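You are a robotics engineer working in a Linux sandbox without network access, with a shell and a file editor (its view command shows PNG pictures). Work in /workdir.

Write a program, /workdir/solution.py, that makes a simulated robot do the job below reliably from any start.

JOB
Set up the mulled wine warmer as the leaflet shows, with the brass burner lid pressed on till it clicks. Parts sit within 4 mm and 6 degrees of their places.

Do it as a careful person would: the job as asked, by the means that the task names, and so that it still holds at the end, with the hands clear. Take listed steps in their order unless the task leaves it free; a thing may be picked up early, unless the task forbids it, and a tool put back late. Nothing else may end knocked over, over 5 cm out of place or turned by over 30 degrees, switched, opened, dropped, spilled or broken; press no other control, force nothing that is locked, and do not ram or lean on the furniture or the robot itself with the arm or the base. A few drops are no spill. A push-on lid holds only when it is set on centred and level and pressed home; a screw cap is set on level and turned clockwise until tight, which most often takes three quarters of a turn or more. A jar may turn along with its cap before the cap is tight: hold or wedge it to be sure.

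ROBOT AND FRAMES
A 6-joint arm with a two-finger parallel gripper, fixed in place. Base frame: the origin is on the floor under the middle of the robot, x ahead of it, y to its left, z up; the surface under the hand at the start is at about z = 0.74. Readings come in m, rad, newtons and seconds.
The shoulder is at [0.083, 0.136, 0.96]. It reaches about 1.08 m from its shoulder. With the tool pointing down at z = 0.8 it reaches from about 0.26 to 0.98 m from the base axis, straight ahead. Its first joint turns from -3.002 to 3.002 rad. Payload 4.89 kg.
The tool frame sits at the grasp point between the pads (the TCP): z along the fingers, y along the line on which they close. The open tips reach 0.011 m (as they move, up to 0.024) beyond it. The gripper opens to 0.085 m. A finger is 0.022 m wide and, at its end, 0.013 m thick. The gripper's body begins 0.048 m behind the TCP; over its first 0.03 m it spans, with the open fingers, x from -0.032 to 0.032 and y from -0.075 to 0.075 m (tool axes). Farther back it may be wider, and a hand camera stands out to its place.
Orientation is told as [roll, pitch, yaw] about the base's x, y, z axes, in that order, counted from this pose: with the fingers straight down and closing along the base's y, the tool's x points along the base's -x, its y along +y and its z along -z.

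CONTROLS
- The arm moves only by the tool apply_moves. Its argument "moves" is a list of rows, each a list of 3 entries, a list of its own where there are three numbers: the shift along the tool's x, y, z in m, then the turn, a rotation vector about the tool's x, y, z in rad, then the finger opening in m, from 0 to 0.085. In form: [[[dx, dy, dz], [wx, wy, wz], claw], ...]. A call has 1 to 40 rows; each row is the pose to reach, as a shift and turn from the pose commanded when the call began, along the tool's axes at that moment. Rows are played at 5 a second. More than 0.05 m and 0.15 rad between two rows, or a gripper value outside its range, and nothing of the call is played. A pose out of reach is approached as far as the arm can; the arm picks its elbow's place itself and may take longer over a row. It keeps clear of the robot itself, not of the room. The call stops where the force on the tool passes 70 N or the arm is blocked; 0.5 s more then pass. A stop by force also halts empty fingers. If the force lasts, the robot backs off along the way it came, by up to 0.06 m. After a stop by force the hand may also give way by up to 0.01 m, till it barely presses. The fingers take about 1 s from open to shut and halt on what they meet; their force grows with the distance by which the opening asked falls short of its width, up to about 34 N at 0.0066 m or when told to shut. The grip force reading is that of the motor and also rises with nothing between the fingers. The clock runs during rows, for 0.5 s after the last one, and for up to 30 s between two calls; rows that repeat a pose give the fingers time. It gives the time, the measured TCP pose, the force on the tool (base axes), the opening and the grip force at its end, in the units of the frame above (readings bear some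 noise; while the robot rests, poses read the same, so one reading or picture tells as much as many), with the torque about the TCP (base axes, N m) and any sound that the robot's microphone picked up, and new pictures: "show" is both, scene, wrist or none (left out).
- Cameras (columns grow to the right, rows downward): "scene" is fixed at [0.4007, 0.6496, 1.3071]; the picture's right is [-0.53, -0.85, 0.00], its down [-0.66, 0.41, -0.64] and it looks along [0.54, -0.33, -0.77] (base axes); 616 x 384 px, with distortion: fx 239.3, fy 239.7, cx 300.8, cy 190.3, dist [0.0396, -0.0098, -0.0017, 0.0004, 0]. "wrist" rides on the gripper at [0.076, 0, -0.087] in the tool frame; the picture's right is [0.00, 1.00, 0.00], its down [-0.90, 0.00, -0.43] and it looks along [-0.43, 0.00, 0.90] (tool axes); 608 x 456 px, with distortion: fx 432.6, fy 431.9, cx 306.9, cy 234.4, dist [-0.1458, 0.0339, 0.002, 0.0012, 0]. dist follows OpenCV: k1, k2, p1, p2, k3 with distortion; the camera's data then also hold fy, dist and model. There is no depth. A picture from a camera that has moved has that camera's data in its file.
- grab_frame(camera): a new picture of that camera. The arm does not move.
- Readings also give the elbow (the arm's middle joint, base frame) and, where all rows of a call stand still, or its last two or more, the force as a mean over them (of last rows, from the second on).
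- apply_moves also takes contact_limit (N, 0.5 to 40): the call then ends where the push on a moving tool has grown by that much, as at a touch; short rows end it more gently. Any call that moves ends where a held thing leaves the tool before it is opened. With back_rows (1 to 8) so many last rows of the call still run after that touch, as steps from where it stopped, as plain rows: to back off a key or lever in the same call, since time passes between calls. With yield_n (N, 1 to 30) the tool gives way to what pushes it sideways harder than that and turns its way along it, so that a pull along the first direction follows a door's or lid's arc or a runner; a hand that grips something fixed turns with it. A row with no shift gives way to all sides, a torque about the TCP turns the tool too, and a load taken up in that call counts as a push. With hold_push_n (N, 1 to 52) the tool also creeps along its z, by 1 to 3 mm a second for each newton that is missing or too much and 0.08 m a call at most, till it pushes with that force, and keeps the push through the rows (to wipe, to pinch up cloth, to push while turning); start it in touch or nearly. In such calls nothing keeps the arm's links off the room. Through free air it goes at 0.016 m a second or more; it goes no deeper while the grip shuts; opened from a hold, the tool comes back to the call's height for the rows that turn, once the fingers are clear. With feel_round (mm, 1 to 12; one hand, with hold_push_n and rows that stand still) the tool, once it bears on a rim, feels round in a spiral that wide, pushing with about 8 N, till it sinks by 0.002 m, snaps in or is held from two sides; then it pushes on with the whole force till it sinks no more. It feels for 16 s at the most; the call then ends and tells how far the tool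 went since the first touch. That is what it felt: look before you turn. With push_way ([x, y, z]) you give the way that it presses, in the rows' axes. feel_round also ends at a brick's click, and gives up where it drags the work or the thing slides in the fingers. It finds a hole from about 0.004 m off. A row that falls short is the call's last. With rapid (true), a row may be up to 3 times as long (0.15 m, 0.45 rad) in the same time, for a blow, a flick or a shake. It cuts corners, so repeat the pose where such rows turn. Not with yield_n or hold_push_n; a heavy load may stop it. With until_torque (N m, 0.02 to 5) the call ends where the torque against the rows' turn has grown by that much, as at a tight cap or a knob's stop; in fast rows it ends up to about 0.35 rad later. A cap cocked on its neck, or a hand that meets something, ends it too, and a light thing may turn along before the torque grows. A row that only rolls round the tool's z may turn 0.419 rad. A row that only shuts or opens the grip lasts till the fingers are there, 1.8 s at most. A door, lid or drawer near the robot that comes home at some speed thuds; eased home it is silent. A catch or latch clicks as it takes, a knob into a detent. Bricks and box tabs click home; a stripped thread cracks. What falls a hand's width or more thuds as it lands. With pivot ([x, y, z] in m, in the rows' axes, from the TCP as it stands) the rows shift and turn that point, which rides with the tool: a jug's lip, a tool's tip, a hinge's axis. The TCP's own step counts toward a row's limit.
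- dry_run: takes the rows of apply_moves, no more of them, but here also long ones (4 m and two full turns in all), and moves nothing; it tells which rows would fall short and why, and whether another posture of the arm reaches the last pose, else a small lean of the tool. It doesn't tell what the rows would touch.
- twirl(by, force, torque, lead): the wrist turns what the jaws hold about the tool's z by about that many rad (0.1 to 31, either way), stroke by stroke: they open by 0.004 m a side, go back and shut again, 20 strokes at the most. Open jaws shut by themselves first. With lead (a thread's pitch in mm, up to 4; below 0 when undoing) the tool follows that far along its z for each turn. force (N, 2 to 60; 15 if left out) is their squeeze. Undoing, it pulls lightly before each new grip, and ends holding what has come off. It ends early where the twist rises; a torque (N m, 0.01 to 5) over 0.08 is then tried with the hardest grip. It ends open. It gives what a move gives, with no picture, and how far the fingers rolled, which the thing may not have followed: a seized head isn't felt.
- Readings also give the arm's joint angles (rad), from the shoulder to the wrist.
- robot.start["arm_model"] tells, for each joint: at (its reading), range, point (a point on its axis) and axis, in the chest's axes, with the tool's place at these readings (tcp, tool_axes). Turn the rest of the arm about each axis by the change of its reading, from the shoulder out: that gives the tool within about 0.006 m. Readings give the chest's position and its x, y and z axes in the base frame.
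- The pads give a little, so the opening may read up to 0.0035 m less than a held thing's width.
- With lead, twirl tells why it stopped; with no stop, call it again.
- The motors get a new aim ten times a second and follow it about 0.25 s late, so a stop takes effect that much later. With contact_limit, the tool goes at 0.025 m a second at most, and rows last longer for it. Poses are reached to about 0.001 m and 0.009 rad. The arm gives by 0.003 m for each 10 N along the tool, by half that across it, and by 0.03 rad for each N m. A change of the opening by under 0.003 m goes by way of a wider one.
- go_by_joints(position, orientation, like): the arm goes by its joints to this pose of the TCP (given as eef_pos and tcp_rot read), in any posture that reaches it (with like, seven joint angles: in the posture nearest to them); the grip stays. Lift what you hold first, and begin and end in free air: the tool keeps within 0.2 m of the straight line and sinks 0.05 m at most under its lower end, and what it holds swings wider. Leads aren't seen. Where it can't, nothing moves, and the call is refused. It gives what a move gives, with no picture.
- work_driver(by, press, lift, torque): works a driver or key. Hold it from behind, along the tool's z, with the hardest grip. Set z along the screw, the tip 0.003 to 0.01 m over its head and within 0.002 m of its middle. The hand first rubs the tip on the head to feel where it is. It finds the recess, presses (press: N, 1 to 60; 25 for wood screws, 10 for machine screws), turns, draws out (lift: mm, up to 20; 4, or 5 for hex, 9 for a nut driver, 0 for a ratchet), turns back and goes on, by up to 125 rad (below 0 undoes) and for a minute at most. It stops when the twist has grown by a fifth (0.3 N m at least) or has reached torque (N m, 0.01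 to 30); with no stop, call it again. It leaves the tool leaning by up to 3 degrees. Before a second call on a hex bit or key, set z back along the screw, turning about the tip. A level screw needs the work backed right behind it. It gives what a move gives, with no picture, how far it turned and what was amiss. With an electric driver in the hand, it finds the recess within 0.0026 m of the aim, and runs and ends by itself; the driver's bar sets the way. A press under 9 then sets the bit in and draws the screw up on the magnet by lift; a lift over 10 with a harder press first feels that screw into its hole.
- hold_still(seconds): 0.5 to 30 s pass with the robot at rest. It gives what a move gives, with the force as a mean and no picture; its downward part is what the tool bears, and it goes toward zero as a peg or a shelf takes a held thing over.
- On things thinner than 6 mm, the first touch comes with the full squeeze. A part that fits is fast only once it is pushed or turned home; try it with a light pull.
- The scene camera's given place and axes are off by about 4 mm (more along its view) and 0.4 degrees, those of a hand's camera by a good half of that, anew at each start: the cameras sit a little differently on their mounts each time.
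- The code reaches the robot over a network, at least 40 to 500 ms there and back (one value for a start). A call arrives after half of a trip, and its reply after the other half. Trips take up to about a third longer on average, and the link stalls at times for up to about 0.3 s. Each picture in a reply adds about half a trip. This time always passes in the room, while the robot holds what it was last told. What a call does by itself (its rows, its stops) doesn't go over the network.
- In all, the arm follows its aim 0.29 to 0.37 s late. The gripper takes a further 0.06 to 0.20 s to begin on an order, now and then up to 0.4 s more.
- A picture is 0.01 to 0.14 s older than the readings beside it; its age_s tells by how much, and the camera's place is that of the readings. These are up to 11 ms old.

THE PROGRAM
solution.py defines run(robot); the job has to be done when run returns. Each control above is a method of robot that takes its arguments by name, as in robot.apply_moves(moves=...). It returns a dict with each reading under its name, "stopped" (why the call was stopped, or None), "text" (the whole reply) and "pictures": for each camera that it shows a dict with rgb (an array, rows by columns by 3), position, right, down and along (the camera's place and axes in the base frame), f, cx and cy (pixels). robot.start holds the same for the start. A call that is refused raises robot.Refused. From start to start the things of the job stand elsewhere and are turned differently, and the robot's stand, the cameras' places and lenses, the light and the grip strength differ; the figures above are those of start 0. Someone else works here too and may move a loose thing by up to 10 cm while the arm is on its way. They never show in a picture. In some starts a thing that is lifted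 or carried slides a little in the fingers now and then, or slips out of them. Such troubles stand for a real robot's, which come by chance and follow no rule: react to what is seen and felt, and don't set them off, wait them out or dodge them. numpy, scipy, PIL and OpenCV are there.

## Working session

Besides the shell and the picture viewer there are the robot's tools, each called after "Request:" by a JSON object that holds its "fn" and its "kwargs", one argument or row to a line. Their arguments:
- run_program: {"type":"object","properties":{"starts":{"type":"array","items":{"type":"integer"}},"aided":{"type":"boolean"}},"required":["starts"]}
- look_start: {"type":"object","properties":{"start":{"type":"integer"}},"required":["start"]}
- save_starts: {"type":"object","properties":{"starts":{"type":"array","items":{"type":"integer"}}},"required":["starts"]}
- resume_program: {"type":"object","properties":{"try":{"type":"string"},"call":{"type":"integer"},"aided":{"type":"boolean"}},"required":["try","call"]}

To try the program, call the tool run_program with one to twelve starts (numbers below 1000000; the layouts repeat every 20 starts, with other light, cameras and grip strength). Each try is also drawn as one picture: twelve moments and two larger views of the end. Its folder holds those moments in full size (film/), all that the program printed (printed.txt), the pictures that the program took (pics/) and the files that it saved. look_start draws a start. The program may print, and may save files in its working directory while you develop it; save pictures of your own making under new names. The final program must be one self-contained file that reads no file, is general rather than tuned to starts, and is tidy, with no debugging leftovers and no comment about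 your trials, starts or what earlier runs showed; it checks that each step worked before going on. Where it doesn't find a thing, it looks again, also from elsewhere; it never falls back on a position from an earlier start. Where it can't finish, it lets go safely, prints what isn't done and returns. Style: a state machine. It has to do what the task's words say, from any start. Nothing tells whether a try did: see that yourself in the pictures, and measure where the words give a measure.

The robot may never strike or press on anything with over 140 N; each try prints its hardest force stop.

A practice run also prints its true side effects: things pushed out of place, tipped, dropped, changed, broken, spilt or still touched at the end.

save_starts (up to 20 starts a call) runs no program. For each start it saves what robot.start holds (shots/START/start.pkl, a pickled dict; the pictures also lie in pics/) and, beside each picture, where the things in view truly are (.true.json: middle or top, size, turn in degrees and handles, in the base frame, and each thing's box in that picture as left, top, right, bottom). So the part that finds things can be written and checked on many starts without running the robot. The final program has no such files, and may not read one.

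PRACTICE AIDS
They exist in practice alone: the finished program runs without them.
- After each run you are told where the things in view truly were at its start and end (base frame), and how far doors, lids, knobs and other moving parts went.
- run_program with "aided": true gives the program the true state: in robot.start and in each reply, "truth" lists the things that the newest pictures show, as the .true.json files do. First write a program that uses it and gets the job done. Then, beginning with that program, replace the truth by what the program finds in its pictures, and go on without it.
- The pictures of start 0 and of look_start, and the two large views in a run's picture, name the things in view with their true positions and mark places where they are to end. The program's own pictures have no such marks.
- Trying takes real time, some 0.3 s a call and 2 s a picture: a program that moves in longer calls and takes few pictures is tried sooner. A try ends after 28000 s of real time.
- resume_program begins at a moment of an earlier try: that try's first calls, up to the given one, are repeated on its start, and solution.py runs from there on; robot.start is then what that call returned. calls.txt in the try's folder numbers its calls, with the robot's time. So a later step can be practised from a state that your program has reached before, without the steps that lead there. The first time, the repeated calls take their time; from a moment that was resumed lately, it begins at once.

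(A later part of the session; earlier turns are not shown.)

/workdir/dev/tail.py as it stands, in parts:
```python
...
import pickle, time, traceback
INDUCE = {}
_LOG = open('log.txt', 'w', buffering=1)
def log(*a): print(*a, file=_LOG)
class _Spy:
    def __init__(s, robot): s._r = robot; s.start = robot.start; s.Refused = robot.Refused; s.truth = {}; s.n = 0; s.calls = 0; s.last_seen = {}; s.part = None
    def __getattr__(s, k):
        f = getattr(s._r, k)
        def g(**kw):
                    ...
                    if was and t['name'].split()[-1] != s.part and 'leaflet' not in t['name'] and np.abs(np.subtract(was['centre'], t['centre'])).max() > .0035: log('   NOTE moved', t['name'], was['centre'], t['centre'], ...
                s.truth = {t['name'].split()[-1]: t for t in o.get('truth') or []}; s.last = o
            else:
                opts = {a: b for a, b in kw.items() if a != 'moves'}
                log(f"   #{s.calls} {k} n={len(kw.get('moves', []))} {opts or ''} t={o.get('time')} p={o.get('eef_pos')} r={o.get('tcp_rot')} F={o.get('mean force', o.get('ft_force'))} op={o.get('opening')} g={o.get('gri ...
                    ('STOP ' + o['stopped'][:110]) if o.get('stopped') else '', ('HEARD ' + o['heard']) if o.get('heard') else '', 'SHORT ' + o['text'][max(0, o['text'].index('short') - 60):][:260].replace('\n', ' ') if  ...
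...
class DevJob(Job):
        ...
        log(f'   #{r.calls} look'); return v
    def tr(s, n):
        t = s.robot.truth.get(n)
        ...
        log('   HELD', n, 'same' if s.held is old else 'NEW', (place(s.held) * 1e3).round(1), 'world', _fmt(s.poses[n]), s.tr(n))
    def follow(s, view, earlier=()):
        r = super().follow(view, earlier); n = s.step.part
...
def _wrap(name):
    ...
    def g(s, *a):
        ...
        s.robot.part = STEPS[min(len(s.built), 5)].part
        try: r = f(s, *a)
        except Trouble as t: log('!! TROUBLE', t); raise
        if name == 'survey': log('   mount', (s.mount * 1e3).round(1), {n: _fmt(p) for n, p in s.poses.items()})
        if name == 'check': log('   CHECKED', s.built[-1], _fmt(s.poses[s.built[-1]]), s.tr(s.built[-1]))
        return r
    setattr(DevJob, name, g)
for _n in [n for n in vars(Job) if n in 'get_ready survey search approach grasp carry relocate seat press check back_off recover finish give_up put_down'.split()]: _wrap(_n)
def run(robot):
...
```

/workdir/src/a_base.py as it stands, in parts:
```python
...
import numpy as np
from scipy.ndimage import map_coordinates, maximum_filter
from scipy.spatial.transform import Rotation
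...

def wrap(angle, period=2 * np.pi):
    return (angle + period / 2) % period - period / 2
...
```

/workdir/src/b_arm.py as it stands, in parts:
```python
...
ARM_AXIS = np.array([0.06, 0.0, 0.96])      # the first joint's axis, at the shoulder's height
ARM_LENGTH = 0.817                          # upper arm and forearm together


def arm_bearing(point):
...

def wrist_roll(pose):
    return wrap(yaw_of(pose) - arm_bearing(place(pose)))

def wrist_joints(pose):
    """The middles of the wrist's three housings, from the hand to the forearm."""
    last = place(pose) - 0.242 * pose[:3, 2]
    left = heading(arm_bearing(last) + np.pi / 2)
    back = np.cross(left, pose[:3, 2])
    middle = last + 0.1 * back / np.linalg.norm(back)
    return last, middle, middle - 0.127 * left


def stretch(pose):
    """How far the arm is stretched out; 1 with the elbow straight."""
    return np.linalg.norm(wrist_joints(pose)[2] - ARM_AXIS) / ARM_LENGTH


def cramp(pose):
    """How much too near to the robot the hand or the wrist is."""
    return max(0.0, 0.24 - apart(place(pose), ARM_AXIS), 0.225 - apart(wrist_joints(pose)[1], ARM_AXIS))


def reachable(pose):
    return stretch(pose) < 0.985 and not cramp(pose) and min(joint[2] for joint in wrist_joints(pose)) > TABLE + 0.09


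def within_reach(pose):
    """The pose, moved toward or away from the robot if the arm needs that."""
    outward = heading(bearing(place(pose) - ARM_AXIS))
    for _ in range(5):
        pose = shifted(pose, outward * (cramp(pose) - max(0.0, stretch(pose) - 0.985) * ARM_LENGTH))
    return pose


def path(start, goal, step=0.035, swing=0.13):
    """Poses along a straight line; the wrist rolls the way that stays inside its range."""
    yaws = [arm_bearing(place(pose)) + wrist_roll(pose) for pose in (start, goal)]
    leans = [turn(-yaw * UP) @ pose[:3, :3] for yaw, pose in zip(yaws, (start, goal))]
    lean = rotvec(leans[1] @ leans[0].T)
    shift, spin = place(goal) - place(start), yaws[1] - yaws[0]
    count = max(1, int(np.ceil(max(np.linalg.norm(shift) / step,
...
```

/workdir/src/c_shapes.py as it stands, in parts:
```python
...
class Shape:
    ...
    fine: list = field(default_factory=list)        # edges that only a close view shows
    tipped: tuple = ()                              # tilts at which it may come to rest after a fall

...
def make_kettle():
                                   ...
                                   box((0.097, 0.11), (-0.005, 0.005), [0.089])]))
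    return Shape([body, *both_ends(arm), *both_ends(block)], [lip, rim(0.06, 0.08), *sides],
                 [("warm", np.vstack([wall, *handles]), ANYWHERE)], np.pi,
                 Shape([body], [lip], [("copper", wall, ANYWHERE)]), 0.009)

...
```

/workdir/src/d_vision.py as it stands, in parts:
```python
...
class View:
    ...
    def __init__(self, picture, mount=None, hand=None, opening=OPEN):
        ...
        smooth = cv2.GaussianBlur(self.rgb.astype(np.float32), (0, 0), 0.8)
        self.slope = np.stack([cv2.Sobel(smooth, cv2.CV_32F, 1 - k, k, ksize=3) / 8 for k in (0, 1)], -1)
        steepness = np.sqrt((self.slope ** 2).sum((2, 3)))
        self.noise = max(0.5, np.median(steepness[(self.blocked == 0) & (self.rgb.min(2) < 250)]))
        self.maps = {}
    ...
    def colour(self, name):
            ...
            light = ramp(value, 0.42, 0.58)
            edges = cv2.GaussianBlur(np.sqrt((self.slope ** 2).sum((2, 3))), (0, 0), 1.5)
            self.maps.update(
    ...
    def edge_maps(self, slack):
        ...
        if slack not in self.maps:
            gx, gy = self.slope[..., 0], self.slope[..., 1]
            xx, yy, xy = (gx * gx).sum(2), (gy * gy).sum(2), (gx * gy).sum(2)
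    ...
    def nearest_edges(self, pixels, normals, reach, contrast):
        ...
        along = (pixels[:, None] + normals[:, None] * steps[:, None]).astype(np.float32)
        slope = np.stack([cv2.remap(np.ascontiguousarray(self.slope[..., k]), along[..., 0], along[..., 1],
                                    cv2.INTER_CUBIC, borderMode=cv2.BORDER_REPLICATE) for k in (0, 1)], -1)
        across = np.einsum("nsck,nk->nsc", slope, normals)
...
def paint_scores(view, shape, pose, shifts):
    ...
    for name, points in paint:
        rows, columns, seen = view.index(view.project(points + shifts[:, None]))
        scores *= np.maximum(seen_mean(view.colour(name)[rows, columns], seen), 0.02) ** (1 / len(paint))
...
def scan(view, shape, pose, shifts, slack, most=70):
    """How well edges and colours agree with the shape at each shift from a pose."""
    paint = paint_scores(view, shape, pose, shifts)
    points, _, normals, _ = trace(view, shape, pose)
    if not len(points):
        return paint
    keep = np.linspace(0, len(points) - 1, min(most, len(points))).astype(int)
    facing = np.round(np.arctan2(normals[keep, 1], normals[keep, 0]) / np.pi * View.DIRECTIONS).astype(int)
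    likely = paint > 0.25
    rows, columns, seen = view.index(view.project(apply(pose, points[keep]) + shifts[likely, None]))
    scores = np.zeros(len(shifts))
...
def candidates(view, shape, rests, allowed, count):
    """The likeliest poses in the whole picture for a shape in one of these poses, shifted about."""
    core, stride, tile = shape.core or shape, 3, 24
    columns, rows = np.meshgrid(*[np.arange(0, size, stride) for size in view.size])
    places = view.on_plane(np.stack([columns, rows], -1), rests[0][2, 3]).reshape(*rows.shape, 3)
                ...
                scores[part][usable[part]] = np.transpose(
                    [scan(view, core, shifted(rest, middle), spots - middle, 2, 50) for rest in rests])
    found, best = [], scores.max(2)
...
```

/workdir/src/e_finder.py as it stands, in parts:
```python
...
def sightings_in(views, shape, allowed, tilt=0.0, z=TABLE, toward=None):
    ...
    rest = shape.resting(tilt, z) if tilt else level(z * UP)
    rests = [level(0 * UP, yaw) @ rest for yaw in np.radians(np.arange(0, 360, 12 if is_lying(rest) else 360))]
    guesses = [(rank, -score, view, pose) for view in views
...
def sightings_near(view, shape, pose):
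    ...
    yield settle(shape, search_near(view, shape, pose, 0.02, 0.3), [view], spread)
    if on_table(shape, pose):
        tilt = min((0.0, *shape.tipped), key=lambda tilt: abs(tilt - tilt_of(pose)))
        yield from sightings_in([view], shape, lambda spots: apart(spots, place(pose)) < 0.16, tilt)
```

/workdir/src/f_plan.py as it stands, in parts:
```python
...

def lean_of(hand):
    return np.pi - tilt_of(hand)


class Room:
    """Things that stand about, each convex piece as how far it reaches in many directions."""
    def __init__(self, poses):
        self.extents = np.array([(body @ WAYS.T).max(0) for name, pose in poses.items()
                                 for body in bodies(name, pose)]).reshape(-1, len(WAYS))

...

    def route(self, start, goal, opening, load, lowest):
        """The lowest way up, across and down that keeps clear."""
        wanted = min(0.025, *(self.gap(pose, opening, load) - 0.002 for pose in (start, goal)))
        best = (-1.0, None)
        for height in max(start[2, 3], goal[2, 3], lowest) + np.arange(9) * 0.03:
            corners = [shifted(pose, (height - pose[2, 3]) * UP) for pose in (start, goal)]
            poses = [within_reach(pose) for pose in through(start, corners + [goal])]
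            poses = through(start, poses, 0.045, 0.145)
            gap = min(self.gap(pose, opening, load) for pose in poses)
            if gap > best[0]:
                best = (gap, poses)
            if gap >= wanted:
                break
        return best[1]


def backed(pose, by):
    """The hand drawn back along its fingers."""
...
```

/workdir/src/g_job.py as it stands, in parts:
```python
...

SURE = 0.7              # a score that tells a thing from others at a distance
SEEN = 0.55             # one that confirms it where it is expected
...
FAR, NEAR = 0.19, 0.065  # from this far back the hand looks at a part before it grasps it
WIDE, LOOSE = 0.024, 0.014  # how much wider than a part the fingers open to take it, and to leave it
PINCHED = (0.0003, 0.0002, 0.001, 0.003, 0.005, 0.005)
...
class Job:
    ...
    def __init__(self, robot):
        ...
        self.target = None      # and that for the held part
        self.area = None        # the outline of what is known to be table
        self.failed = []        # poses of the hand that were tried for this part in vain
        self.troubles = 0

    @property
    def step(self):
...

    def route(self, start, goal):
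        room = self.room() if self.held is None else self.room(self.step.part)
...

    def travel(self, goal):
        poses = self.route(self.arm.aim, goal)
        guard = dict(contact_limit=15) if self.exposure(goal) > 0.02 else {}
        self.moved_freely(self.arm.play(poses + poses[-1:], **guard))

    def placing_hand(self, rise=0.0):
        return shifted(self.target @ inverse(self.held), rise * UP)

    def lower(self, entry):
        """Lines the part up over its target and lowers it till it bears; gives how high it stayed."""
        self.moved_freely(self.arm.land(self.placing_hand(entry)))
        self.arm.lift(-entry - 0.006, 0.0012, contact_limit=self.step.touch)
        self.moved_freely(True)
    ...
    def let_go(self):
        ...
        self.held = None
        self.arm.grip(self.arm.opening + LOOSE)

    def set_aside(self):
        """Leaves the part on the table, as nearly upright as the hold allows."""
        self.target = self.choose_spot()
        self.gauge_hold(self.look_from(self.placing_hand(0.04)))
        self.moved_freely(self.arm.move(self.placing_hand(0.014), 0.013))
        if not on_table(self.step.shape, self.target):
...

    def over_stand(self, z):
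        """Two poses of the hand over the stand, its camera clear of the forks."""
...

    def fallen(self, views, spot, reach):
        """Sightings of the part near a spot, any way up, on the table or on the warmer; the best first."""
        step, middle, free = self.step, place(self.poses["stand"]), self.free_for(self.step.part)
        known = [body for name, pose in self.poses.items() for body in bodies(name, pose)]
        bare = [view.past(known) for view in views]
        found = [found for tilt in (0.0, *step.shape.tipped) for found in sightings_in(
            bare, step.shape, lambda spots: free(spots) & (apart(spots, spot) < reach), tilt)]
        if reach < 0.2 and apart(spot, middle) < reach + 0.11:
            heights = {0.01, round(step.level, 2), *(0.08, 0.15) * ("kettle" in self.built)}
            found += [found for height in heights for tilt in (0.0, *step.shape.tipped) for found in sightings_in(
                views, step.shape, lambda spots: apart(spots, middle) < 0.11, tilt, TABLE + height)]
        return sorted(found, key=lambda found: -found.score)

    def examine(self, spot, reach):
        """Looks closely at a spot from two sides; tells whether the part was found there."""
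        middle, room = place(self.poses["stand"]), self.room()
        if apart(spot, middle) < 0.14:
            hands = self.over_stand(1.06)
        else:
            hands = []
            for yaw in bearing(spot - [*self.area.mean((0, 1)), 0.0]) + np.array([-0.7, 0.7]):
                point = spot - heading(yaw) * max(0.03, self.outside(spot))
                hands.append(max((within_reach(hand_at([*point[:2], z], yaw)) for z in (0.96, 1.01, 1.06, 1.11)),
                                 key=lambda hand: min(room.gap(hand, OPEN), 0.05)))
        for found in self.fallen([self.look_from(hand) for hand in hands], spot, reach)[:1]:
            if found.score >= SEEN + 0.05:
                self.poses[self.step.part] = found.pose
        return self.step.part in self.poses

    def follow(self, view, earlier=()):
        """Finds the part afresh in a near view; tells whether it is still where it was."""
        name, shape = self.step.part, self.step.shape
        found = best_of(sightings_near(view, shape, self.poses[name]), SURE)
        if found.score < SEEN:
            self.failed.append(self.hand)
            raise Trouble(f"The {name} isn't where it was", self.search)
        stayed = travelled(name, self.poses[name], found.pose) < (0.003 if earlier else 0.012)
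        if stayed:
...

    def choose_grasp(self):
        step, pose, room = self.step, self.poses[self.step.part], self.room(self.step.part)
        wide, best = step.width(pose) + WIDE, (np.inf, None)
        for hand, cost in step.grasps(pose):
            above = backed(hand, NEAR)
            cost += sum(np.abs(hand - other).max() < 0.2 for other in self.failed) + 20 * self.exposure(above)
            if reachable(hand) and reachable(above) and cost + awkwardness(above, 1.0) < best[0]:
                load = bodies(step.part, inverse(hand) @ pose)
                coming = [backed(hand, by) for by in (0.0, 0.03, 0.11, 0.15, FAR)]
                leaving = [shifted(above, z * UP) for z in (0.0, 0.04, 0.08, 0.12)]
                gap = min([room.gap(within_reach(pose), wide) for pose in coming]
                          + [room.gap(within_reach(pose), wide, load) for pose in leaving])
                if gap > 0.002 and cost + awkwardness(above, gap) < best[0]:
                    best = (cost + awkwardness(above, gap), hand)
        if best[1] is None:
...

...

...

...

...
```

```bash
cd /workdir && python3 - <<'E'
exec(open('/workdir/dev/ed.py').read())
sub(A,"import map_coordinates, maximum_filter","import maximum_filter")
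# arm
between(B,"def wrist_roll(pose):","def stretch(pose):",'''def wrist_joints(pose):
    """The middles of the wrist's three housings, from the hand to the forearm."""
    last = place(pose) - 0.242 * pose[:3, 2]
    left = heading(arm_bearing(last) + np.pi / 2)
    back = np.cross(left, pose[:3, 2])
    middle = last + 0.1 * back / np.linalg.norm(back)
    return last, middle, middle - 0.127 * left


def wrist_roll(pose):
    last, middle, _ = wrist_joints(pose)
    return bearing((middle - last) @ pose[:3, :3])


''')
between(B,"def cramp(pose):","def path(",'''def cramp(pose):
    """How much too near to the robot the hand or the wrist is."""
    return max(0.0, 0.24 - apart(place(pose), ARM_AXIS),
               0.225 + 0.06 * lean_of(pose) - apart(wrist_joints(pose)[1], ARM_AXIS))


def reachable(pose):
    return (stretch(pose) < 0.985 and not cramp(pose) and abs(wrist_roll(pose)) < ROLL
            and min(joint[2] for joint in wrist_joints(pose)) > TABLE + 0.09)


def within_reach(pose):
    """The pose, rolled back and moved toward or away from the robot if the arm needs that."""
    outward = heading(bearing(place(pose) - ARM_AXIS))
    for _ in range(5):
        shift = cramp(pose) - max(0.0, stretch(pose) - 0.985) * ARM_LENGTH
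        if abs(shift) > 1e-5:
            pose = shifted(pose, shift * outward)
    roll = wrist_roll(pose)
    return pose @ level(0 * UP, roll - np.clip(roll, -ROLL - 0.15, ROLL + 0.15))


''')
sub(B,"        if abs(shift) > 1e-5:\n            pose = shifted(pose, shift * outward)\n","        if not shift:\n            break\n        pose = shifted(pose, shift * outward)\n")
sub(B,"# upper arm and forearm together\n","# upper arm and forearm together\nROLL = 2.7                                  # how far the wrist is rolled at most, either way\n")
sub(F,'''def lean_of(hand):
    return np.pi - tilt_of(hand)


''','')
sub(A,"def wrap(angle",'''def lean_of(hand):
    return np.pi - tilt_of(hand)


def wrap(angle''')
# hollow kettle
sub(C,"    tipped: tuple = ()  ","    walls: list = None                              # the convex bodies of a thing that is hollow\n    tipped: tuple = ()  ")
sub(C,'''    return Shape([body, *both_ends(arm), *both_ends(block)], [lip, rim(0.06, 0.08), *sides],
                 [("warm", np.vstack([wall, *handles]), ANYWHERE)], np.pi,
                 Shape([body], [lip], [("copper", wall, ANYWHERE)]), 0.009)''','''    ends = [*both_ends(arm), *both_ends(block)]
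    staves = [np.vstack([circle(radius, z, 20)[[k - 1, k]] for radius in (0.058, 0.0605) for z in (0.0, 0.08)])
              for k in range(20)]
    return Shape([body, *ends], [lip, rim(0.06, 0.08), *sides], [("warm", np.vstack([wall, *handles]), ANYWHERE)], np.pi,
                 Shape([body], [lip], [("copper", wall, ANYWHERE)]), 0.009,
                 walls=[lathe((0.058, 0.0), (0.058, 0.004)), *staves, *ends])''')
sub(F,'''        self.extents = np.array([(body @ WAYS.T).max(0) for name, pose in poses.items()
                                 for body in bodies(name, pose)]).reshape(-1, len(WAYS))''','''        self.extents = np.array([(apply(pose, piece) @ WAYS.T).max(0) for name, pose in poses.items()
                                 for piece in SHAPES[name].walls or SHAPES[name].pieces]).reshape(-1, len(WAYS))''')
between(F,"    def route(self","def backed",'''    def route(self, start, goal, opening, load, lowest):
        """The lowest way up, across and down that keeps clear; it lingers at the corners, so as not to cut them."""
        best = (-np.inf, None)
        for height in max(start[2, 3], goal[2, 3], lowest) + np.arange(14) * 0.02:
            first, last = (shifted(pose, (height - pose[2, 3]) * UP) for pose in (start, goal))
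            across = [within_reach(pose) for pose in [first] + path(first, last, 0.03, 0.12)]
            gap = min(self.gap(pose, opening, load) for pose in across)
            if gap > best[0]:
                best = (gap, across)
            if gap >= 0.022:
                break
        legs = [([start], best[1][:1]), (best[1], best[1][1:]), (best[1][-1:], [goal])]
        legs = [through(origin[0], corners, 0.045, 0.145) for origin, corners in legs]
        return [pose for leg in legs for pose in leg + leg[-1:]]


''')
# faster search
sub(D,'''    paint = paint_scores(view, shape, pose, shifts)
    points, _, normals, _ = trace(view, shape, pose)
    if not len(points):
        return paint
''','''    paint = paint_scores(view, shape, pose, shifts)
    likely = paint > 0.25
    if not likely.any():
        return 0 * paint
    points, _, normals, _ = trace(view, shape, pose)
    if not len(points):
        return paint
''')
sub(D,"    likely = paint > 0.25\n    rows, columns","    rows, columns")
sub(D,'''    core, stride, tile = shape.core or shape, 3, 24
''','''    core, tile = shape.core or shape, 24
    stride = 5 if view.pose[2, 3] - rests[0][2, 3] < 0.42 and view.hand is not None else 3
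''')
sub(D,"spots - middle, 2, 50)","spots - middle, (stride + 1) // 2, 50)")
sub(E_,"np.arange(0, 360, 12 if is_lying(rest) else 360)","np.arange(0, 360, 15 if is_lying(rest) else 360)")
E
grep -n "lookouts\|HIGH" src/g_job.py | head -3
```

```text
6:HIGH = 1.16             # from here the hand surveys the table
128:    def lookouts(middle, turns, lean=0.22):
131:        return [hand_at([*point[:2], HIGH], bearing(point) + np.radians(by), lean) for by in turns]
```

```bash
cd /workdir && python3 - <<'E'
exec(open('/workdir/dev/ed.py').read())
sub(F,"path(first, last, 0.03, 0.12)","path(first, last)")
between(G,"    def travel(self, goal):","    def placing_hand",'''    def travel(self, goal):
        """Goes to a pose over what stands about; where the arm can't, it comes back the way it went."""
        arm, start = self.arm, self.arm.aim
        poses = self.route(start, goal)
        done = arm.play(poses, **(dict(contact_limit=15) if self.exposure(goal) > 0.02 else {}))
        if not done and (self.held is None or arm.holds):
            reached = np.argmin([np.abs(pose - arm.aim).max() for pose in poses])
            arm.play(through(arm.aim, poses[:reached][::-1] + [start]))
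            self.failed.append(self.hand)
        self.moved_freely(done)

''')
between(G,"    def fallen(self","    def follow(",'''    def fallen(self, views, spot, reach):
        """Sightings of the part near a spot, any way up, first on the table and then on the warmer."""
        step, middle, free = self.step, place(self.poses["stand"]), self.free_for(self.step.part)
        known = [body for name, pose in self.poses.items() for body in bodies(name, pose)]
        searches = [([view.past(known) for view in views], lambda spots: free(spots) & (apart(spots, spot) < reach), 0.0)]
        if reach < 0.2 and apart(spot, middle) < reach + 0.11:
            heights = dict.fromkeys([round(step.level, 2), 0.01, *(0.08, 0.15) * ("kettle" in self.built)])
            searches += [(views, lambda spots: apart(spots, middle) < 0.11, height) for height in heights]
        for (seen_in, allowed, height), tilt in product(searches, (0.0, *step.shape.tipped)):
            for found in sightings_in(seen_in, step.shape, allowed, tilt, TABLE + height):
                if all(travelled(step.part, found.pose, pose) > 0.008 for pose in self.mistaken):
                    yield found

    def examine(self, spot, reach):
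        """Looks closely at a spot from two sides; tells whether the part was found there."""
        middle, room = place(self.poses["stand"]), self.room()
        if apart(spot, middle) < 0.14:
            hands = self.over_stand(1.06)
        else:
            hands = []
            for yaw in bearing(spot - [*self.area.mean((0, 1)), 0.0]) + np.array([-0.7, 0.7]):
                point = spot - heading(yaw) * max(0.03, self.outside(spot))
                hands.append(max((within_reach(hand_at([*point[:2], z], yaw)) for z in (0.96, 1.01, 1.06, 1.11)),
                                 key=lambda hand: min(room.gap(hand, OPEN), 0.05)))
        found = best_of(self.fallen([self.look_from(hand) for hand in hands], spot, reach), CERTAIN)
        if found and found.score >= SEEN:
            self.poses[self.step.part] = found.pose
        return self.step.part in self.poses

    def find_again(self, name, views):
        shape = SHAPES[name]
        found = best_of((found for view in views for found in sightings_near(view, shape, self.poses[name])), CERTAIN)
        return settle(shape, found.pose, views)

''')
sub(G,"SURE = 0.7              # a score that tells a thing from others at a distance","CERTAIN = 0.85          # a score that ends a search\nSURE = 0.7              # one that tells a thing from others at a distance")
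sub(G,"for view in views[1:] if (found := self.find(\"stand\", [view]))), 0.85)","for view in views[1:] if (found := self.find(\"stand\", [view]))), CERTAIN)")
sub(G,"        self.troubles = 0\n\n    @property","        self.mistaken = []      # sightings of it that a closer look didn't bear out\n        self.reviewed = False   # whether the warmer was checked since\n        self.troubles = 0\n\n    @property")
sub(G,'''            self.failed.append(self.hand)
            raise Trouble(f"The {name} isn't where it was", self.search)''','''            self.failed.append(self.hand)
            self.mistaken += [self.poses[name]] * (not on_table(shape, self.poses[name]))
            raise Trouble(f"The {name} isn't where it was", self.search)''')
between(G,"    def choose_grasp","    def seat_pose",'''    def choose_grasp(self):
        """The hand's pose at the part, and how wide it opens: less where room is scarce."""
        step, pose, room = self.step, self.poses[self.step.part], self.room(self.step.part)
        best = (np.inf, None)
        for (hand, cost), spare in product(step.grasps(pose), (WIDE, NARROW)):
            above, claw = backed(hand, NEAR), step.width(pose) + spare
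            cost += self.doubt(hand) + 20 * self.exposure(above) + 0.8 * (spare == NARROW)
            if cost + awkwardness(above, 1.0) < best[0] and reachable(hand) and reachable(above):
                load = bodies(step.part, inverse(hand) @ pose)
                coming = [within_reach(backed(hand, by)) for by in (0.0, 0.02, 0.045, 0.075, 0.11, 0.15, FAR)]
                leaving = [within_reach(shifted(backed(hand, 0.045), z * UP)) for z in (0.0, 0.04, 0.08, 0.12)]
                gap = min([room.gap(pose, claw) for pose in coming] + [room.gap(pose, claw, load) for pose in leaving])
                if gap > 0.001 and cost + awkwardness(above, gap) < best[0]:
                    best = (cost + awkwardness(above, gap), (hand, claw))
        if best[1] is None:
            raise Trouble(f"There is no room to grasp the {step.part}", self.search)
        return best[1]

    def doubt(self, hand):
        """How often a pose like this one has failed."""
        return sum(np.abs(hand - other).max() < 0.2 for other in self.failed if other is not None)

''')
sub(G,"WIDE, LOOSE = 0.024, 0.014  # how much wider than a part the fingers open to take it, and to leave it","WIDE, NARROW = 0.024, 0.009  # how much wider than a part the fingers open to take it\nLOOSE = 0.014           # and to leave it")
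sub(G,'''        self.hand = self.choose_grasp()
''','''        self.hand, claw = self.choose_grasp()
''')
sub(G,"        self.arm.claw = step.width(self.poses[step.part]) + WIDE\n","        self.arm.claw = claw\n")
sub(G,'''        step, arm, pose = self.step, self.arm, self.poses[self.step.part]
        if not arm.land''','''        step, arm, pose, claw = self.step, self.arm, self.poses[self.step.part], self.arm.claw
        if not arm.land''')
sub(G,"            arm.grip(step.width(pose) + WIDE)\n","            arm.grip(claw)\n")
sub(G,"                        + 20 * self.exposure(above) + 10 * max(0.0, stretch(hand) - 0.85))","                        + 20 * self.exposure(above) + 10 * max(0.0, stretch(hand) - 0.85) + self.doubt(hand))")
sub(G,"        self.target = self.choose_spot()\n","        self.target = self.choose_spot()\n        self.hand = self.placing_hand()\n")
between(G,"    def search(self):","    def approach(",'''    def search(self):
        """Looks for the part where it was last, then all over the table."""
        name, middle = self.step.part, place(self.poses["stand"])
        last = self.poses.pop(name, None)
        self.arm.claw = OPEN
        if not any(self.examine(*spot) for spot in self.likely_spots(middle if last is None else place(last))):
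            self.mistaken.clear()
            self.troubles += 3
            raise Trouble(f"The {name} wasn't found", self.search)
        if name != "lid" and travelled(name, self.seat_pose(), self.poses[name]) < 0.003:
            return self.accept
        return self.review if on_table(self.step.shape, self.poses[name]) and not self.reviewed else self.approach

    def likely_spots(self, last):
        """Spots to be examined, each with how far around it; the hand looks about for them as they are needed."""
        middle, doubted = place(self.poses["stand"]), []
        yield last, 0.16
        for lookout in self.lookouts(middle, (-30, -80, 20, -130, 70, 120)) + self.lookouts(middle, (180, 60, -60), 0):
            for found in sorted(self.fallen([self.look_from(lookout)], middle, 0.75), key=lambda found: -found.score)[:2]:
                spot = place(found.pose)
                if found.score > HINT + self.outside(spot) and all(apart(spot, other) > 0.06 for other in doubted):
                    doubted.append(spot)
                    yield spot, 0.08
        yield middle, 0.16

    def review(self):
        """After a mishap, looks whether the warmer has shifted and whether its topmost part is still in place."""
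        views = [self.look_from(hand) for hand in self.over_stand(1.08)]
        anchor = "kettle" if "kettle" in self.built else "stand"
        found = self.find_again(anchor, views)
        if found.score >= SEEN and travelled(anchor, self.poses[anchor], found.pose) > 0.002:
            change = found.pose @ inverse(self.poses[anchor])
            for name in ["stand", *self.built]:
                self.poses[name] = change @ self.poses[name]
        if self.built:
            top = self.built.pop()
            found = self.find_again(top, views)
            if found.score < HINT or travelled(top, self.seat_pose(), found.pose) > 0.004:
                raise Trouble(f"The {top} is out of its place", self.search)
            self.built.append(top)
        self.reviewed = True
        return self.approach

''')
between(G,"    def carry(self):","    def seat(self):",'''    def carry(self):
        """Carries the part to a point near its seat, and looks at both."""
        base = self.step.base
        self.target = self.choose_turn()
        found = settle(SHAPES[base], self.poses[base], [self.look_past_load(base)], IN_PLACE)
        if found.score >= SEEN and travelled(base, self.poses[base], found.pose) < 0.004:
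            self.poses[base] = shifted(self.poses[base], 0.6 * (place(found.pose) - place(self.poses[base])))
        elif not self.reviewed:
            raise Trouble(f"The {base} isn't where it was", self.put_down)
        return self.seat

''')
sub(G,'''        self.moved_freely(self.arm.lift(0.02))
        raise Trouble(f"The {step.part} didn't go into its seat", self.put_down)''','''        self.moved_freely(self.arm.lift(0.02))
        self.reviewed = False
        raise Trouble(f"The {step.part} didn't go into its seat", self.put_down)''')
sub(G,'''                raise Trouble(f"The {step.part} isn't seen in its place", self.search)
            self.poses[step.part] = found.pose
        self.built.append(step.part)
        self.failed.clear()
        self.troubles = 0
''','''                self.reviewed = False
                raise Trouble(f"The {step.part} isn't seen in its place", self.search)
            self.poses[step.part] = found.pose
        return self.accept

    def accept(self):
        """Counts the step as done and turns to the next one."""
        self.built.append(self.step.part)
        self.failed, self.mistaken, self.reviewed, self.troubles = [], [], False, 0
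''')
sub(G,'''        self.arm.grip(self.arm.opening + LOOSE)
        self.arm.move(within_reach(shifted''','''        self.reviewed = False
        self.arm.grip(self.arm.opening + LOOSE)
        self.arm.move(within_reach(shifted''')
sub(E_,'''    if on_table(shape, pose):
        tilt = min((0.0, *shape.tipped), key=lambda tilt: abs(tilt - tilt_of(pose)))
        yield from sightings_in([view], shape, lambda spots: apart(spots, place(pose)) < 0.16, tilt)
''','''    tilt = min((0.0, *shape.tipped), key=lambda tilt: abs(tilt - tilt_of(pose)))
    z = TABLE if on_table(shape, pose) else apply(pose, shape.corners)[:, 2].min()
    yield from sightings_in([view], shape, lambda spots: apart(spots, place(pose)) < 0.16, tilt, z)
''')
sub(T,"carry relocate seat press check back_off","carry review seat press check accept back_off")
sub(T,"if name == 'check': log(","if name == 'accept': log(")
sub(T,"op={o.get('opening')} g={o.get('grip_force')}\",","op={o.get('opening')} g={o.get('grip_force')}\", o.get('joint angles') if 'short' in o.get('text', '') else '',")
sub(T,"    def tr(s, n):",'''    legs = None; lost = None
    def travel(s, goal):
        if s.legs is None: s.legs = {}; s.rng = np.random.default_rng([SALT, int(abs(s.poses['stand'][0, 3]) * 1e7) if 'stand' in s.poses else 0])
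        n = s.step.part if s.held is not None else None
        if n in INDUCE and s.state_name in ('carry', 'seat'):
            left = s.legs.setdefault(n, int(s.rng.integers(2)) if s.rng.random() < INDUCE[n] else -1); s.legs[n] -= 1
            if left == 0:
                poses = s.route(s.arm.aim, goal); poses = [p for p, q in zip(poses, [s.arm.aim] + poses) if np.abs(p - q).max() > 1e-6] or poses
                k = int(s.rng.integers(min(len(poses), 36))); rows = s.arm.rows(poses[:k + 3]); claw = s.arm.claw
                for r in rows[k:]: r[2] = s.arm.opening + 0.007
                rows += [rows[-1]] * 2
                s.arm.reading = s.robot.apply_moves(moves=rows); s.arm.aim = s.arm.pose
                log('   INDUCED', n, _fmt(poses[k] @ s.held), 'from stand %.0f' % (1e3 * apart(place(poses[k] @ s.held), place(s.poses['stand']))))
                s.robot.hold_still(seconds=1.0); s.held = None
                raise Trouble(f"The {n} slipped (induced)", s.recover)
        super().travel(goal)
    def tr(s, n):''')
sub(T,"INDUCE = {}\n","INDUCE = {}\nSALT = 1\n")
sub(T,"        try: r = f(s, *a)\n","        s.state_name = name\n        if name == 'recover': s.robot.lost = s.step.part\n        try: r = f(s, *a)\n")
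sub(T,"s.last = o\n","s.last = o\n                if s.lost in s.truth: t = s.truth[s.lost]; log('   LANDED', s.lost, t['centre'], 'foot', t['foot_top_z'][0], 'tilt', t['tilt']); s.lost = None\n")
sub(T,"s.part = None\n","s.part = None; s.lost = None\n")
sub(T,"        if name == 'accept': log(","        if name == 'search': log('   FOUND', s.step.part, _fmt(s.poses[s.step.part]), s.tr(s.step.part))\n        if name == 'accept': log(")
E
sed -i 's/|NOTE"/|NOTE|INDUCED|LANDED|FOUND"/' lg.sh; ./build.sh && cd dev && sed -i 's/j.built=d\[.built.\];/j.built=d["built"];j.mistaken=[];/; s/"r=j.fallen(V,place(j.poses\[.stand.\]),.16)"/"r=sorted(j.fallen(V,place(j.poses[chr(115)+chr(116)+chr(97)+chr(110)+chr(100)]),.16),key=lambda f:-f.score)"/' pr1.py && python3 pr1.py | cut -c1-150 | tail -26; python3 t3.py 0 8
```

```text
         2948442 function calls (2948101 primitive calls) in 33.857 seconds

   Ordered by: internal time
   List reduced from 282 to 12 due to restriction <12>

   ncalls  tottime  percall  cumtime  percall filename:lineno(function)
    17741    3.702    0.000    8.496    0.000 d_vision:48(project)
    83514    2.947    0.000    2.947    0.000 a_base:66(apply)
     2050    2.656    0.001    2.656    0.001 {built-in method numpy.ascontiguousarray}
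   109205    2.346    0.000    2.346    0.000 {method 'reduce' of 'numpy.ufunc' objects}
     2748    2.259    0.001   11.266    0.004 d_vision:159(trace)
    34275    1.599    0.000    6.285    0.000 d_vision:43(flat)
     7621    1.416    0.000    3.438    0.000 d_vision:78(index)
    59354    1.408    0.000    1.408    0.000 {Rodrigues}
     1996    1.386    0.001   21.931    0.011 d_vision:213(scan)
     1996    0.892    0.000    7.970    0.004 d_vision:205(paint_scores)


0.662170946598053 [0.45126779 0.16294961 0.88137346] 3.018297625274054
0.6454269886016846 [0.55177147 0.14836557 0.75980522] 1.5645778998328277
0.620751142501831 [0.44848744 0.16866036 0.7983    ] 3.141592653589793
0.5987532138824463 [0.45405417 0.16920249 0.79690006] 3.025596859785556
0.5692881345748901 [0.45424684 0.16953785 0.81647383] 3.1074321714186195
20 sta:1.00,2,2s sta:0.93,1,4s ket:0.87,2,3s cup:0.92,1,1s lid:0.99,1,1s bas:0.76,1,2s loa:0.97,1,3s cra:0.84,2,4s lea:0.80,8,7s
21 sta:0.95,6,1s sta:0.99,1,4s ket:0.76,1,2s cup:0.94,0,1s lid:1.00,1,1s bas:0.75,1,2s loa:1.00,1,2s cra:0.94,1,4s lea:0.75,2,11s
22 sta:0.95,3,1s sta:0.92,1,4s ket:0.73,2,8s cup:0.91,1,1s lid:0.99,1,1s bas:0.72,2,4s loa:0.93,1,2s cra:0.45,382!!,10s lea:0.76,6,8s
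23 sta:1.00,9,1s sta:1.00,1,4s ket:0.86,1,3s cup:0.83,1,1s lid:0.99,2,1s bas:0.76,1,2s loa:1.00,2,2s cra:0.88,1,4s lea:0.59,13!!,15s
24 sta:1.00,5,1s sta:0.99,1,4s ket:0.86,0,2s cup:0.85,1,1s lid:0.90,2,1s bas:0.66,1,4s loa:0.82,2,3s cra:0.77,1,4s lea:0.86,1,5s
26 sta:0.95,9,1s sta:1.00,1,4s ket:0.80,1,3s cup:0.93,0,1s lid:1.00,1,1s bas:0.86,1,2s loa:1.00,1,3s cra:0.84,1,4s lea:0.75,4,11s
27 sta:0.97,13!!,1s sta:0.99,0,4s ket:0.80,1,2s cup:0.92,0,1s lid:1.00,1,1s bas:0.75,1,2s loa:0.95,0,2s cra:0.87,1,4s lea:0.82,6,8s
28 sta:0.98,7,1s sta:1.00,0,4s ket:0.80,0,2s cup:0.75,1,1s lid:1.00,1,1s bas:0.82,1,2s loa:1.00,1,2s cra:0.87,1,4s lea:0.74,4,15s
```

```bash
cd /workdir && python3 - <<'E'
exec(open('/workdir/dev/ed.py').read())
sub(D,"ksize=3) / 8 for k in (0, 1)], -1)","ksize=3) / 8 for k in (0, 1)])")
sub(D,"steepness = np.sqrt((self.slope ** 2).sum((2, 3)))\n        self.noise = max(0.5, np.median(steepness[","self.steepness = np.sqrt((self.slope ** 2).sum((0, 3)))\n        self.noise = max(0.5, np.median(self.steepness[")
sub(D,"cv2.GaussianBlur(np.sqrt((self.slope ** 2).sum((2, 3))), (0, 0), 1.5)","cv2.GaussianBlur(self.steepness, (0, 0), 1.5)")
sub(D,"gx, gy = self.slope[..., 0], self.slope[..., 1]","gx, gy = self.slope")
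sub(D,'''cv2.remap(np.ascontiguousarray(self.slope[..., k]), along[..., 0], along[..., 1],
                                    cv2.INTER_CUBIC, borderMode=cv2.BORDER_REPLICATE) for k in (0, 1)], -1)''','''cv2.remap(part, along, None, cv2.INTER_CUBIC, borderMode=cv2.BORDER_REPLICATE)
                          for part in self.slope], -1)''')
sub(G,'''        for (seen_in, allowed, height), tilt in product(searches, (0.0, *step.shape.tipped)):
            for found in sightings_in(seen_in, step.shape, allowed, tilt, TABLE + height):
                if all(travelled(step.part, found.pose, pose) > 0.008 for pose in self.mistaken):
                    yield found
''','''        for (seen_in, allowed, height), tilt in product(searches, (0.0, *step.shape.tipped)):
            if tilt < 2 or height < 0.02:
                for found in sightings_in(seen_in, step.shape, allowed, tilt, TABLE + height):
                    if all(travelled(step.part, found.pose, pose) > 0.008 for pose in self.mistaken):
                        yield found
''')
E
./build.sh; cd dev; cat > fp1.py <<'E'
from ds import *
# false sightings of the next part on the warmer, in the views of the check
for run in sorted(glob.glob('/workdir/runs/'+sys.argv[1])):
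    L=open(run+'/log.txt').read().split('\n');line=run[-11:];
    for i,l in enumerate(L):
        if l.startswith('== check') and 'loaf' not in l:
            n=next(x for x in L[i:] if x.endswith(' look')).split()[0][1:].zfill(3)
            d=pickle.load(open(f'{run}/snap_{n}.pkl','rb'));v=snap(run,n,d['mount'])
            j=Job.__new__(Job);j.poses=d['poses'];j.built=d['built']+[STEPS[len(d['built'])].part];j.mistaken=[];j.poses.pop(j.step.part,None);t0=time.process_time()
            t=v.truth.get(j.step.part)
            S=[s for s in j.fallen([v],place(j.poses['stand']),.16) if not t or apart(place(s.pose),t['centre'])>.03]
            b=max(S,key=lambda s:s.score,default=None)
            line+=f" {j.step.part[:3]} {b.score:.2f} z{b.pose[2,3]-TABLE:.2f} t{np.degrees(tilt_of(b.pose)):.0f} {time.process_time()-t0:.0f}s|" if b else f' {j.step.part[:3]} -|'
    print(line,flush=True)
E
python3 fp1.py "018_start1[0-2]" & python3 fp1.py "017_start[346]"; wait
```

```text
/017_start3 lid -| ket -| bas 0.72 z0.09 t175 14s| cra 0.39 z0.01 t7 17s| loa 0.68 z-0.00 t3 12s|
018_start10 lid -| ket -| bas 0.72 z0.04 t177 14s| cra 0.38 z0.02 t5 20s| loa 0.65 z0.14 t2 12s|
018_start11 lid -| ket -| bas 0.79 z0.08 t175 14s| cra 0.33 z0.03 t176 14s| loa 0.61 z0.01 t0 11s|
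/017_start4 lid -| ket -| bas 0.68 z0.08 t175 15s| cra 0.33 z0.02 t180 19s| loa 0.55 z0.03 t96 12s|
018_start12 lid -| ket -| bas 0.67 z0.08 t177 13s| cra 0.36 z0.01 t6 18s| loa 0.60 z0.00 t3 10s|
/017_start6 lid -| ket -| bas 0.71 z0.05 t178 14s| cra 0.41 z0.03 t176 12s| loa 0.66 z0.07 t1 12s|
```

```bash
cd /workdir && python3 - <<'E'
exec(open('/workdir/dev/ed.py').read())
sub(G,'''                    if all(travelled(step.part, found.pose, pose) > 0.008 for pose in self.mistaken):
                        yield found
''','''                    new = not height or agreement(self.before, step.shape, found.pose)[0] < found.score - 0.25
                    if new and all(travelled(step.part, found.pose, pose) > 0.008 for pose in self.mistaken):
                        yield found
''')
sub(G,"hands = self.over_stand(1.06)","hands = self.over_stand()")
sub(G,"self.over_stand(1.08)","self.over_stand()")
sub(G,"def over_stand(self, z):","def over_stand(self, z=1.09):")
sub(G,"        self.area = None  ","        self.before = None      # a view of the warmer without the part\n        self.area = None  ")
sub(G,'''        self.troubles = 0
        return self.approach

''','''        return self.begin

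    def begin(self):
        """Starts on a step."""
        self.failed, self.mistaken, self.reviewed, self.troubles = [], [], False, 0
        self.before = self.look_from(self.over_stand()[0])
        return self.approach

''')
between(G,"    def accept(self):","    def back_off",'''    def accept(self):
        self.built.append(self.step.part)
        return self.begin if len(self.built) < len(STEPS) else self.finish

''')
sub(T,"get_ready survey search","get_ready survey begin search")
sub(T,"INDUCE = {}","INDUCE = dict(cup=0, lid=0, kettle=0, basket=0, cradle=0, loaf=0)")
E
./build.sh
```

```text
(no output)
```

Request:
{"fn": "run_program", "kwargs": {
  "starts": [0,1,3,4,6,7],
  "aided": true
}}

```text
start 0: the program ran to its end; ended at 566 s after 269 calls; force stops 0; side effects: none; picture: runs/022_start0/film.png
truly, at the start (base frame, m): iron warmer stand middle [0.527, 0.148, 0.825], turned 91.0 degrees; fuel cup middle [0.633, -0.074, 0.757], turned 119.0 degrees; copper kettle middle [0.571, 0.544, 0.784], turned 140.0 degrees; spice basket middle [0.543, 0.0, 0.769], turned 68.0 degrees; sugar cradle middle [0.69, -0.226, 0.748], turned -43.0 degrees; sugar loaf middle [0.713, 0.119, 0.791], turned -86.0 degrees; brass burner lid middle [0.399, 0.03, 0.751], turned 148.0 degrees
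truly, at the end (base frame, m): iron warmer stand middle [0.527, 0.148, 0.825], turned 91.0 degrees; fuel cup middle [0.527, 0.149, 0.767], turned -180.0 degrees; copper kettle middle [0.527, 0.148, 0.857], turned 91.0 degrees; spice basket middle [0.527, 0.148, 0.846], turned 103.0 degrees; sugar cradle middle [0.526, 0.148, 0.902], turned 91.0 degrees; sugar loaf middle [0.527, 0.148, 0.947], turned -87.0 degrees
The basket needs another hold.
The basket was set down for a new hold.
The mulled wine warmer is set up.

start 1: the program ran to its end; ended at 740 s after 166 calls; force stops 0; side effects: none; picture: runs/022_start1/film.png
truly, at the start (base frame, m): iron warmer stand middle [0.675, 0.204, 0.825], turned 5.0 degrees; fuel cup middle [0.5, -0.049, 0.757], turned -176.0 degrees; copper kettle middle [0.632, 0.425, 0.784], turned -146.0 degrees; spice basket middle [0.694, -0.223, 0.769], turned 88.0 degrees; sugar cradle middle [0.73, 0.01, 0.748], turned -73.0 degrees; sugar loaf middle [0.78, -0.228, 0.791], turned 175.0 degrees; brass burner lid middle [0.615, -0.189, 0.751], turned -120.0 degrees
truly, at the end (base frame, m): iron warmer stand middle [0.675, 0.204, 0.825], turned 5.0 degrees; fuel cup middle [0.676, 0.205, 0.767], turned -101.0 degrees; copper kettle middle [0.632, 0.425, 0.784], turned -146.0 degrees; spice basket middle [0.694, -0.223, 0.769], turned 88.0 degrees; sugar cradle middle [0.73, 0.01, 0.748], turned -73.0 degrees; sugar loaf middle [0.78, -0.228, 0.791], turned 175.0 degrees; brass burner lid middle [0.625, 0.004, 0.751], turned -63.0 degrees; leaflet middle [0.925, 0.092, 0.873], turned -87.0 degrees
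The cup isn't where it was.
The lid was set down for a new hold.
The cup is out of its place.
The cup wasn't found.
The cup wasn't found.
The cup wasn't found.
Not done: the fuel cup in the stand's ring; the burner lid pressed onto the cup; the kettle in the forks; the spice basket in the kettle's ring; the sugar cradle across the kettle; the sugar loaf in the cradle.

start 3: the program ran to its end; ended at 566 s after 248 calls; force stops 0; side effects: none; picture: runs/022_start3/film.png
truly, at the start (base frame, m): iron warmer stand middle [0.78, -0.106, 0.825], turned 23.0 degrees; fuel cup middle [0.608, -0.47, 0.757], turned -48.0 degrees; copper kettle middle [0.932, -0.203, 0.784], turned -137.0 degrees; spice basket middle [0.42, -0.52, 0.769], turned -175.0 degrees; sugar cradle middle [0.549, -0.268, 0.748], turned 54.0 degrees; sugar loaf middle [0.622, -0.58, 0.791], turned 50.0 degrees; brass burner lid middle [0.772, -0.337, 0.751], turned -82.0 degrees
truly, at the end (base frame, m): iron warmer stand middle [0.78, -0.106, 0.825], turned 23.0 degrees; fuel cup middle [0.781, -0.106, 0.767], turned -25.0 degrees; copper kettle middle [0.78, -0.106, 0.857], turned -157.0 degrees; spice basket middle [0.78, -0.106, 0.846], turned -13.0 degrees; sugar cradle middle [0.781, -0.105, 0.902], turned -157.0 degrees; sugar loaf middle [0.781, -0.106, 0.947], turned 86.0 degrees
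The basket slipped out of the fingers.
The basket was set down for a new hold.
The cradle slipped out of the fingers.
The mulled wine warmer is set up.

start 4: the program ran to its end; ended at 402 s after 204 calls; force stops 0; side effects: none; picture: runs/022_start4/film.png
truly, at the start (base frame, m): iron warmer stand middle [0.532, -0.439, 0.825], turned -149.0 degrees; fuel cup middle [0.356, -0.4, 0.757], turned -93.0 degrees; copper kettle middle [0.718, -0.223, 0.784], turned 87.0 degrees; spice basket middle [0.205, -0.44, 0.769], turned -16.0 degrees; sugar cradle middle [0.318, -0.592, 0.748], turned -146.0 degrees; sugar loaf middle [0.533, -0.816, 0.791], turned 83.0 degrees; brass burner lid middle [0.241, -0.761, 0.751], turned 84.0 degrees; leaflet middle [0.766, -0.647, 0.873], turned -146.0 degrees
truly, at the end (base frame, m): iron warmer stand middle [0.532, -0.439, 0.825], turned -149.0 degrees; fuel cup middle [0.533, -0.439, 0.767], turned -45.0 degrees; copper kettle middle [0.533, -0.44, 0.857], turned 31.0 degrees; spice basket middle [0.535, -0.439, 0.846], turned 49.0 degrees; sugar cradle middle [0.533, -0.439, 0.902], turned 31.0 degrees; sugar loaf middle [0.535, -0.438, 0.947], turned 46.0 degrees; leaflet middle [0.766, -0.647, 0.873], turned -146.0 degrees
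The kettle has moved.
The kettle has moved.
The mulled wine warmer is set up.

start 6: the program ran to its end; ended at 382 s after 177 calls; force stops 0; side effects: none; picture: runs/022_start6/film.png
truly, at the start (base frame, m): iron warmer stand middle [0.542, -0.333, 0.825], turned -39.0 degrees; fuel cup middle [0.386, -0.435, 0.757], turned -47.0 degrees; copper kettle middle [0.768, -0.193, 0.784], turned 66.0 degrees; spice basket middle [0.314, -0.497, 0.769], turned -136.0 degrees; sugar cradle middle [0.315, -0.627, 0.748], turned 37.0 degrees; sugar loaf middle [0.568, -0.534, 0.791], turned -27.0 degrees; brass burner lid middle [0.469, -0.659, 0.751], turned 141.0 degrees
truly, at the end (base frame, m): iron warmer stand middle [0.542, -0.333, 0.825], turned -39.0 degrees; copper kettle middle [0.541, -0.333, 0.857], turned 141.0 degrees; spice basket middle [0.542, -0.334, 0.846], turned -104.0 degrees; sugar cradle middle [0.543, -0.333, 0.902], turned 141.0 degrees; sugar loaf middle [0.543, -0.333, 0.947], turned -14.0 degrees; leaflet middle [0.813, -0.536, 0.873], turned -136.0 degrees
The mulled wine warmer is set up.

start 7: the program ran to its end; ended at 787 s after 164 calls; force stops 0; side effects: none; picture: runs/022_start7/film.png
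truly, at the start (base frame, m): iron warmer stand middle [0.599, -0.244, 0.825], turned 70.0 degrees; fuel cup middle [0.405, -0.305, 0.757], turned -54.0 degrees; copper kettle middle [0.845, -0.135, 0.784], turned 112.0 degrees; spice basket middle [0.504, -0.611, 0.769], turned -162.0 degrees; sugar cradle middle [0.603, -0.509, 0.748], turned -168.0 degrees; sugar loaf middle [0.483, -0.709, 0.791], turned 50.0 degrees; brass burner lid middle [0.263, -0.465, 0.751], turned 55.0 degrees
truly, at the end (base frame, m): iron warmer stand middle [0.599, -0.244, 0.825], turned 70.0 degrees; fuel cup middle [0.6, -0.242, 0.767], turned -64.0 degrees; copper kettle middle [0.845, -0.135, 0.784], turned 112.0 degrees; spice basket middle [0.504, -0.611, 0.769], turned -162.0 degrees; sugar cradle middle [0.603, -0.509, 0.748], turned -168.0 degrees; sugar loaf middle [0.483, -0.709, 0.791], turned 50.0 degrees; brass burner lid middle [0.401, -0.344, 0.751], turned 73.0 degrees
The cup isn't where it was.
The lid was set down for a new hold.
The cup is out of its place.
The cup wasn't found.
The cup wasn't found.
The cup wasn't found.
Not done: the fuel cup in the stand's ring; the burner lid pressed onto the cup; the kettle in the forks; the spice basket in the kettle's ring; the sugar cradle across the kettle; the sugar loaf in the cradle.
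```

```bash
cd /workdir; for s in 1 7; do sed -n '/== check cup/,/== search cup/p' runs/022_start$s/log.txt | grep -E "settle cup|==|look|!!" | cut -c1-110 | head -30; done; cat dev/g3.py
```

```text
== check cup call 45 cpu 44
   #49 look
      settle cup 1 0.88 [676.1 205.1 750. ] yaw 52.3 tilt 0.0
== accept cup call 49 cpu 44
== begin lid call 49 cpu 44
   #51 look
== approach lid call 51 cpu 44
   #53 look
   #55 look
== grasp lid call 55 cpu 45
   #58 look
   #61 look
== carry lid call 61 cpu 46
   #63 look
      settle cup 1 0.41 [675.8 205.2 750. ] yaw 52.3 tilt 0.0
!! TROUBLE The cup isn't where it was
== put_down lid call 63 cpu 50
   #65 look
!! TROUBLE The lid was set down for a new hold
== search lid call 74 cpu 52
   #76 look
   #79 look
== review lid call 79 cpu 53
   #82 look
   #84 look
      settle cup 1 0.93 [677. 202. 755.] yaw 53.1 tilt 3.8
      settle cup 2 0.82 [676.8 202.4 755. ] yaw 58.2 tilt 3.8
!! TROUBLE The cup is out of its place
== search cup call 84 cpu 54
== check cup call 38 cpu 46
   #42 look
      settle cup 1 0.90 [ 600.5 -241.9  750. ] yaw -69.5 tilt 0.0
== accept cup call 42 cpu 46
== begin lid call 42 cpu 46
   #44 look
== approach lid call 44 cpu 46
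   #46 look
   #48 look
== grasp lid call 48 cpu 48
   #54 look
   #57 look
== carry lid call 57 cpu 48
   #59 look
      settle cup 1 0.08 [ 600.2 -242.3  750. ] yaw -69.5 tilt 0.0
!! TROUBLE The cup isn't where it was
== put_down lid call 59 cpu 52
   #61 look
!! TROUBLE The lid was set down for a new hold
== search lid call 68 cpu 55
   #70 look
   #73 look
== review lid call 73 cpu 56
   #75 look
   #77 look
      settle cup 1 0.96 [ 598.  -241.4  753.6] yaw -72.3 tilt 3.3
      settle cup 2 0.86 [ 598.5 -241.2  753.6] yaw -71.7 tilt 3.3
!! TROUBLE The cup is out of its place
== search cup call 77 cpu 57
exec(open('/workdir/dev/ds.py').read())
ims=[]
for a in sys.argv[1:]:
    run,name,n,tilt=a.split(':');run='/workdir/runs/'+run
    d=pickle.load(open(f'{run}/snap_{n}.pkl','rb'));v=snap(run,n,d['mount'])
    j=Job.__new__(Job);j.poses=d['poses'];j.poses.pop(name,None);sh=SHAPES[name]
    S=sorted(sightings_in([v],sh,j.free_for(name),min((0,*sh.tipped),key=lambda t:abs(t-np.radians(float(tilt))))),key=lambda s:-s.score)[:2]
    for s in S:
        im=draw(v,[(sh,s.pose)],4,22);im=cv2.resize(im,None,fx=380/max(im.shape),fy=380/max(im.shape),interpolation=cv2.INTER_AREA);cv2.putText(im,f'{n} {s.score:.2f}',(3,20),0,.7,(0,0,255),2);ims.append(im)
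mont(ims,'/workdir/pics/a.png',4)
```

```bash
cd /workdir/dev && cat > v5.py <<'E'
from ds import *
ims=[]
for a in sys.argv[1:]:
    run,n=a.split(':');run='/workdir/runs/'+run;n=n.zfill(3)
    d=pickle.load(open(f'{run}/snap_{n}.pkl','rb'));v=snap(run,n,d['mount']);st=STEPS[len(d['built'])]
    w=v.past(bodies(st.part,v.hand@d['held'])) if d['held'] is not None else v
    im=draw(w,[(SHAPES[st.base],d['poses'][st.base])],1);print(a,agreement(w,SHAPES[st.base],d['poses'][st.base]));ims.append(im)
mont(ims,'/workdir/pics/a.png',2)
E
python3 v5.py 022_start1:63 022_start7:59; cd ..; for r in runs/022_*; do echo $r $(awk '/== carry/{c=1} /== seat|== put/{c=0} c&&/settle/{l=$2" "$4} /== seat|== put/{if(l)printf "%s; ",l; l=""}' $r/log.txt); done
```

```text
022_start1:63 (np.float32(0.6803633), np.float32(0.5555556))
022_start7:59 (np.float32(0.03950233), np.float32(1.0))
runs/022_start0 stand 1.00; cup 0.62; stand 0.78; kettle 0.71; kettle 0.90; cradle 0.74;
runs/022_start1 stand 1.00; cup 0.41;
runs/022_start3 stand 1.00; cup 0.84; stand 0.90; basket 0.14; kettle 0.83; kettle 0.87; cradle 0.88;
runs/022_start4 stand 1.00; cup 0.77; stand 1.00; kettle 0.62; kettle 0.88; cradle 0.68;
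runs/022_start6 stand 1.00; cup 0.88; stand 0.76; kettle 0.91; kettle 0.80; cradle 0.88;
runs/022_start7 stand 0.97; cup 0.08;
```

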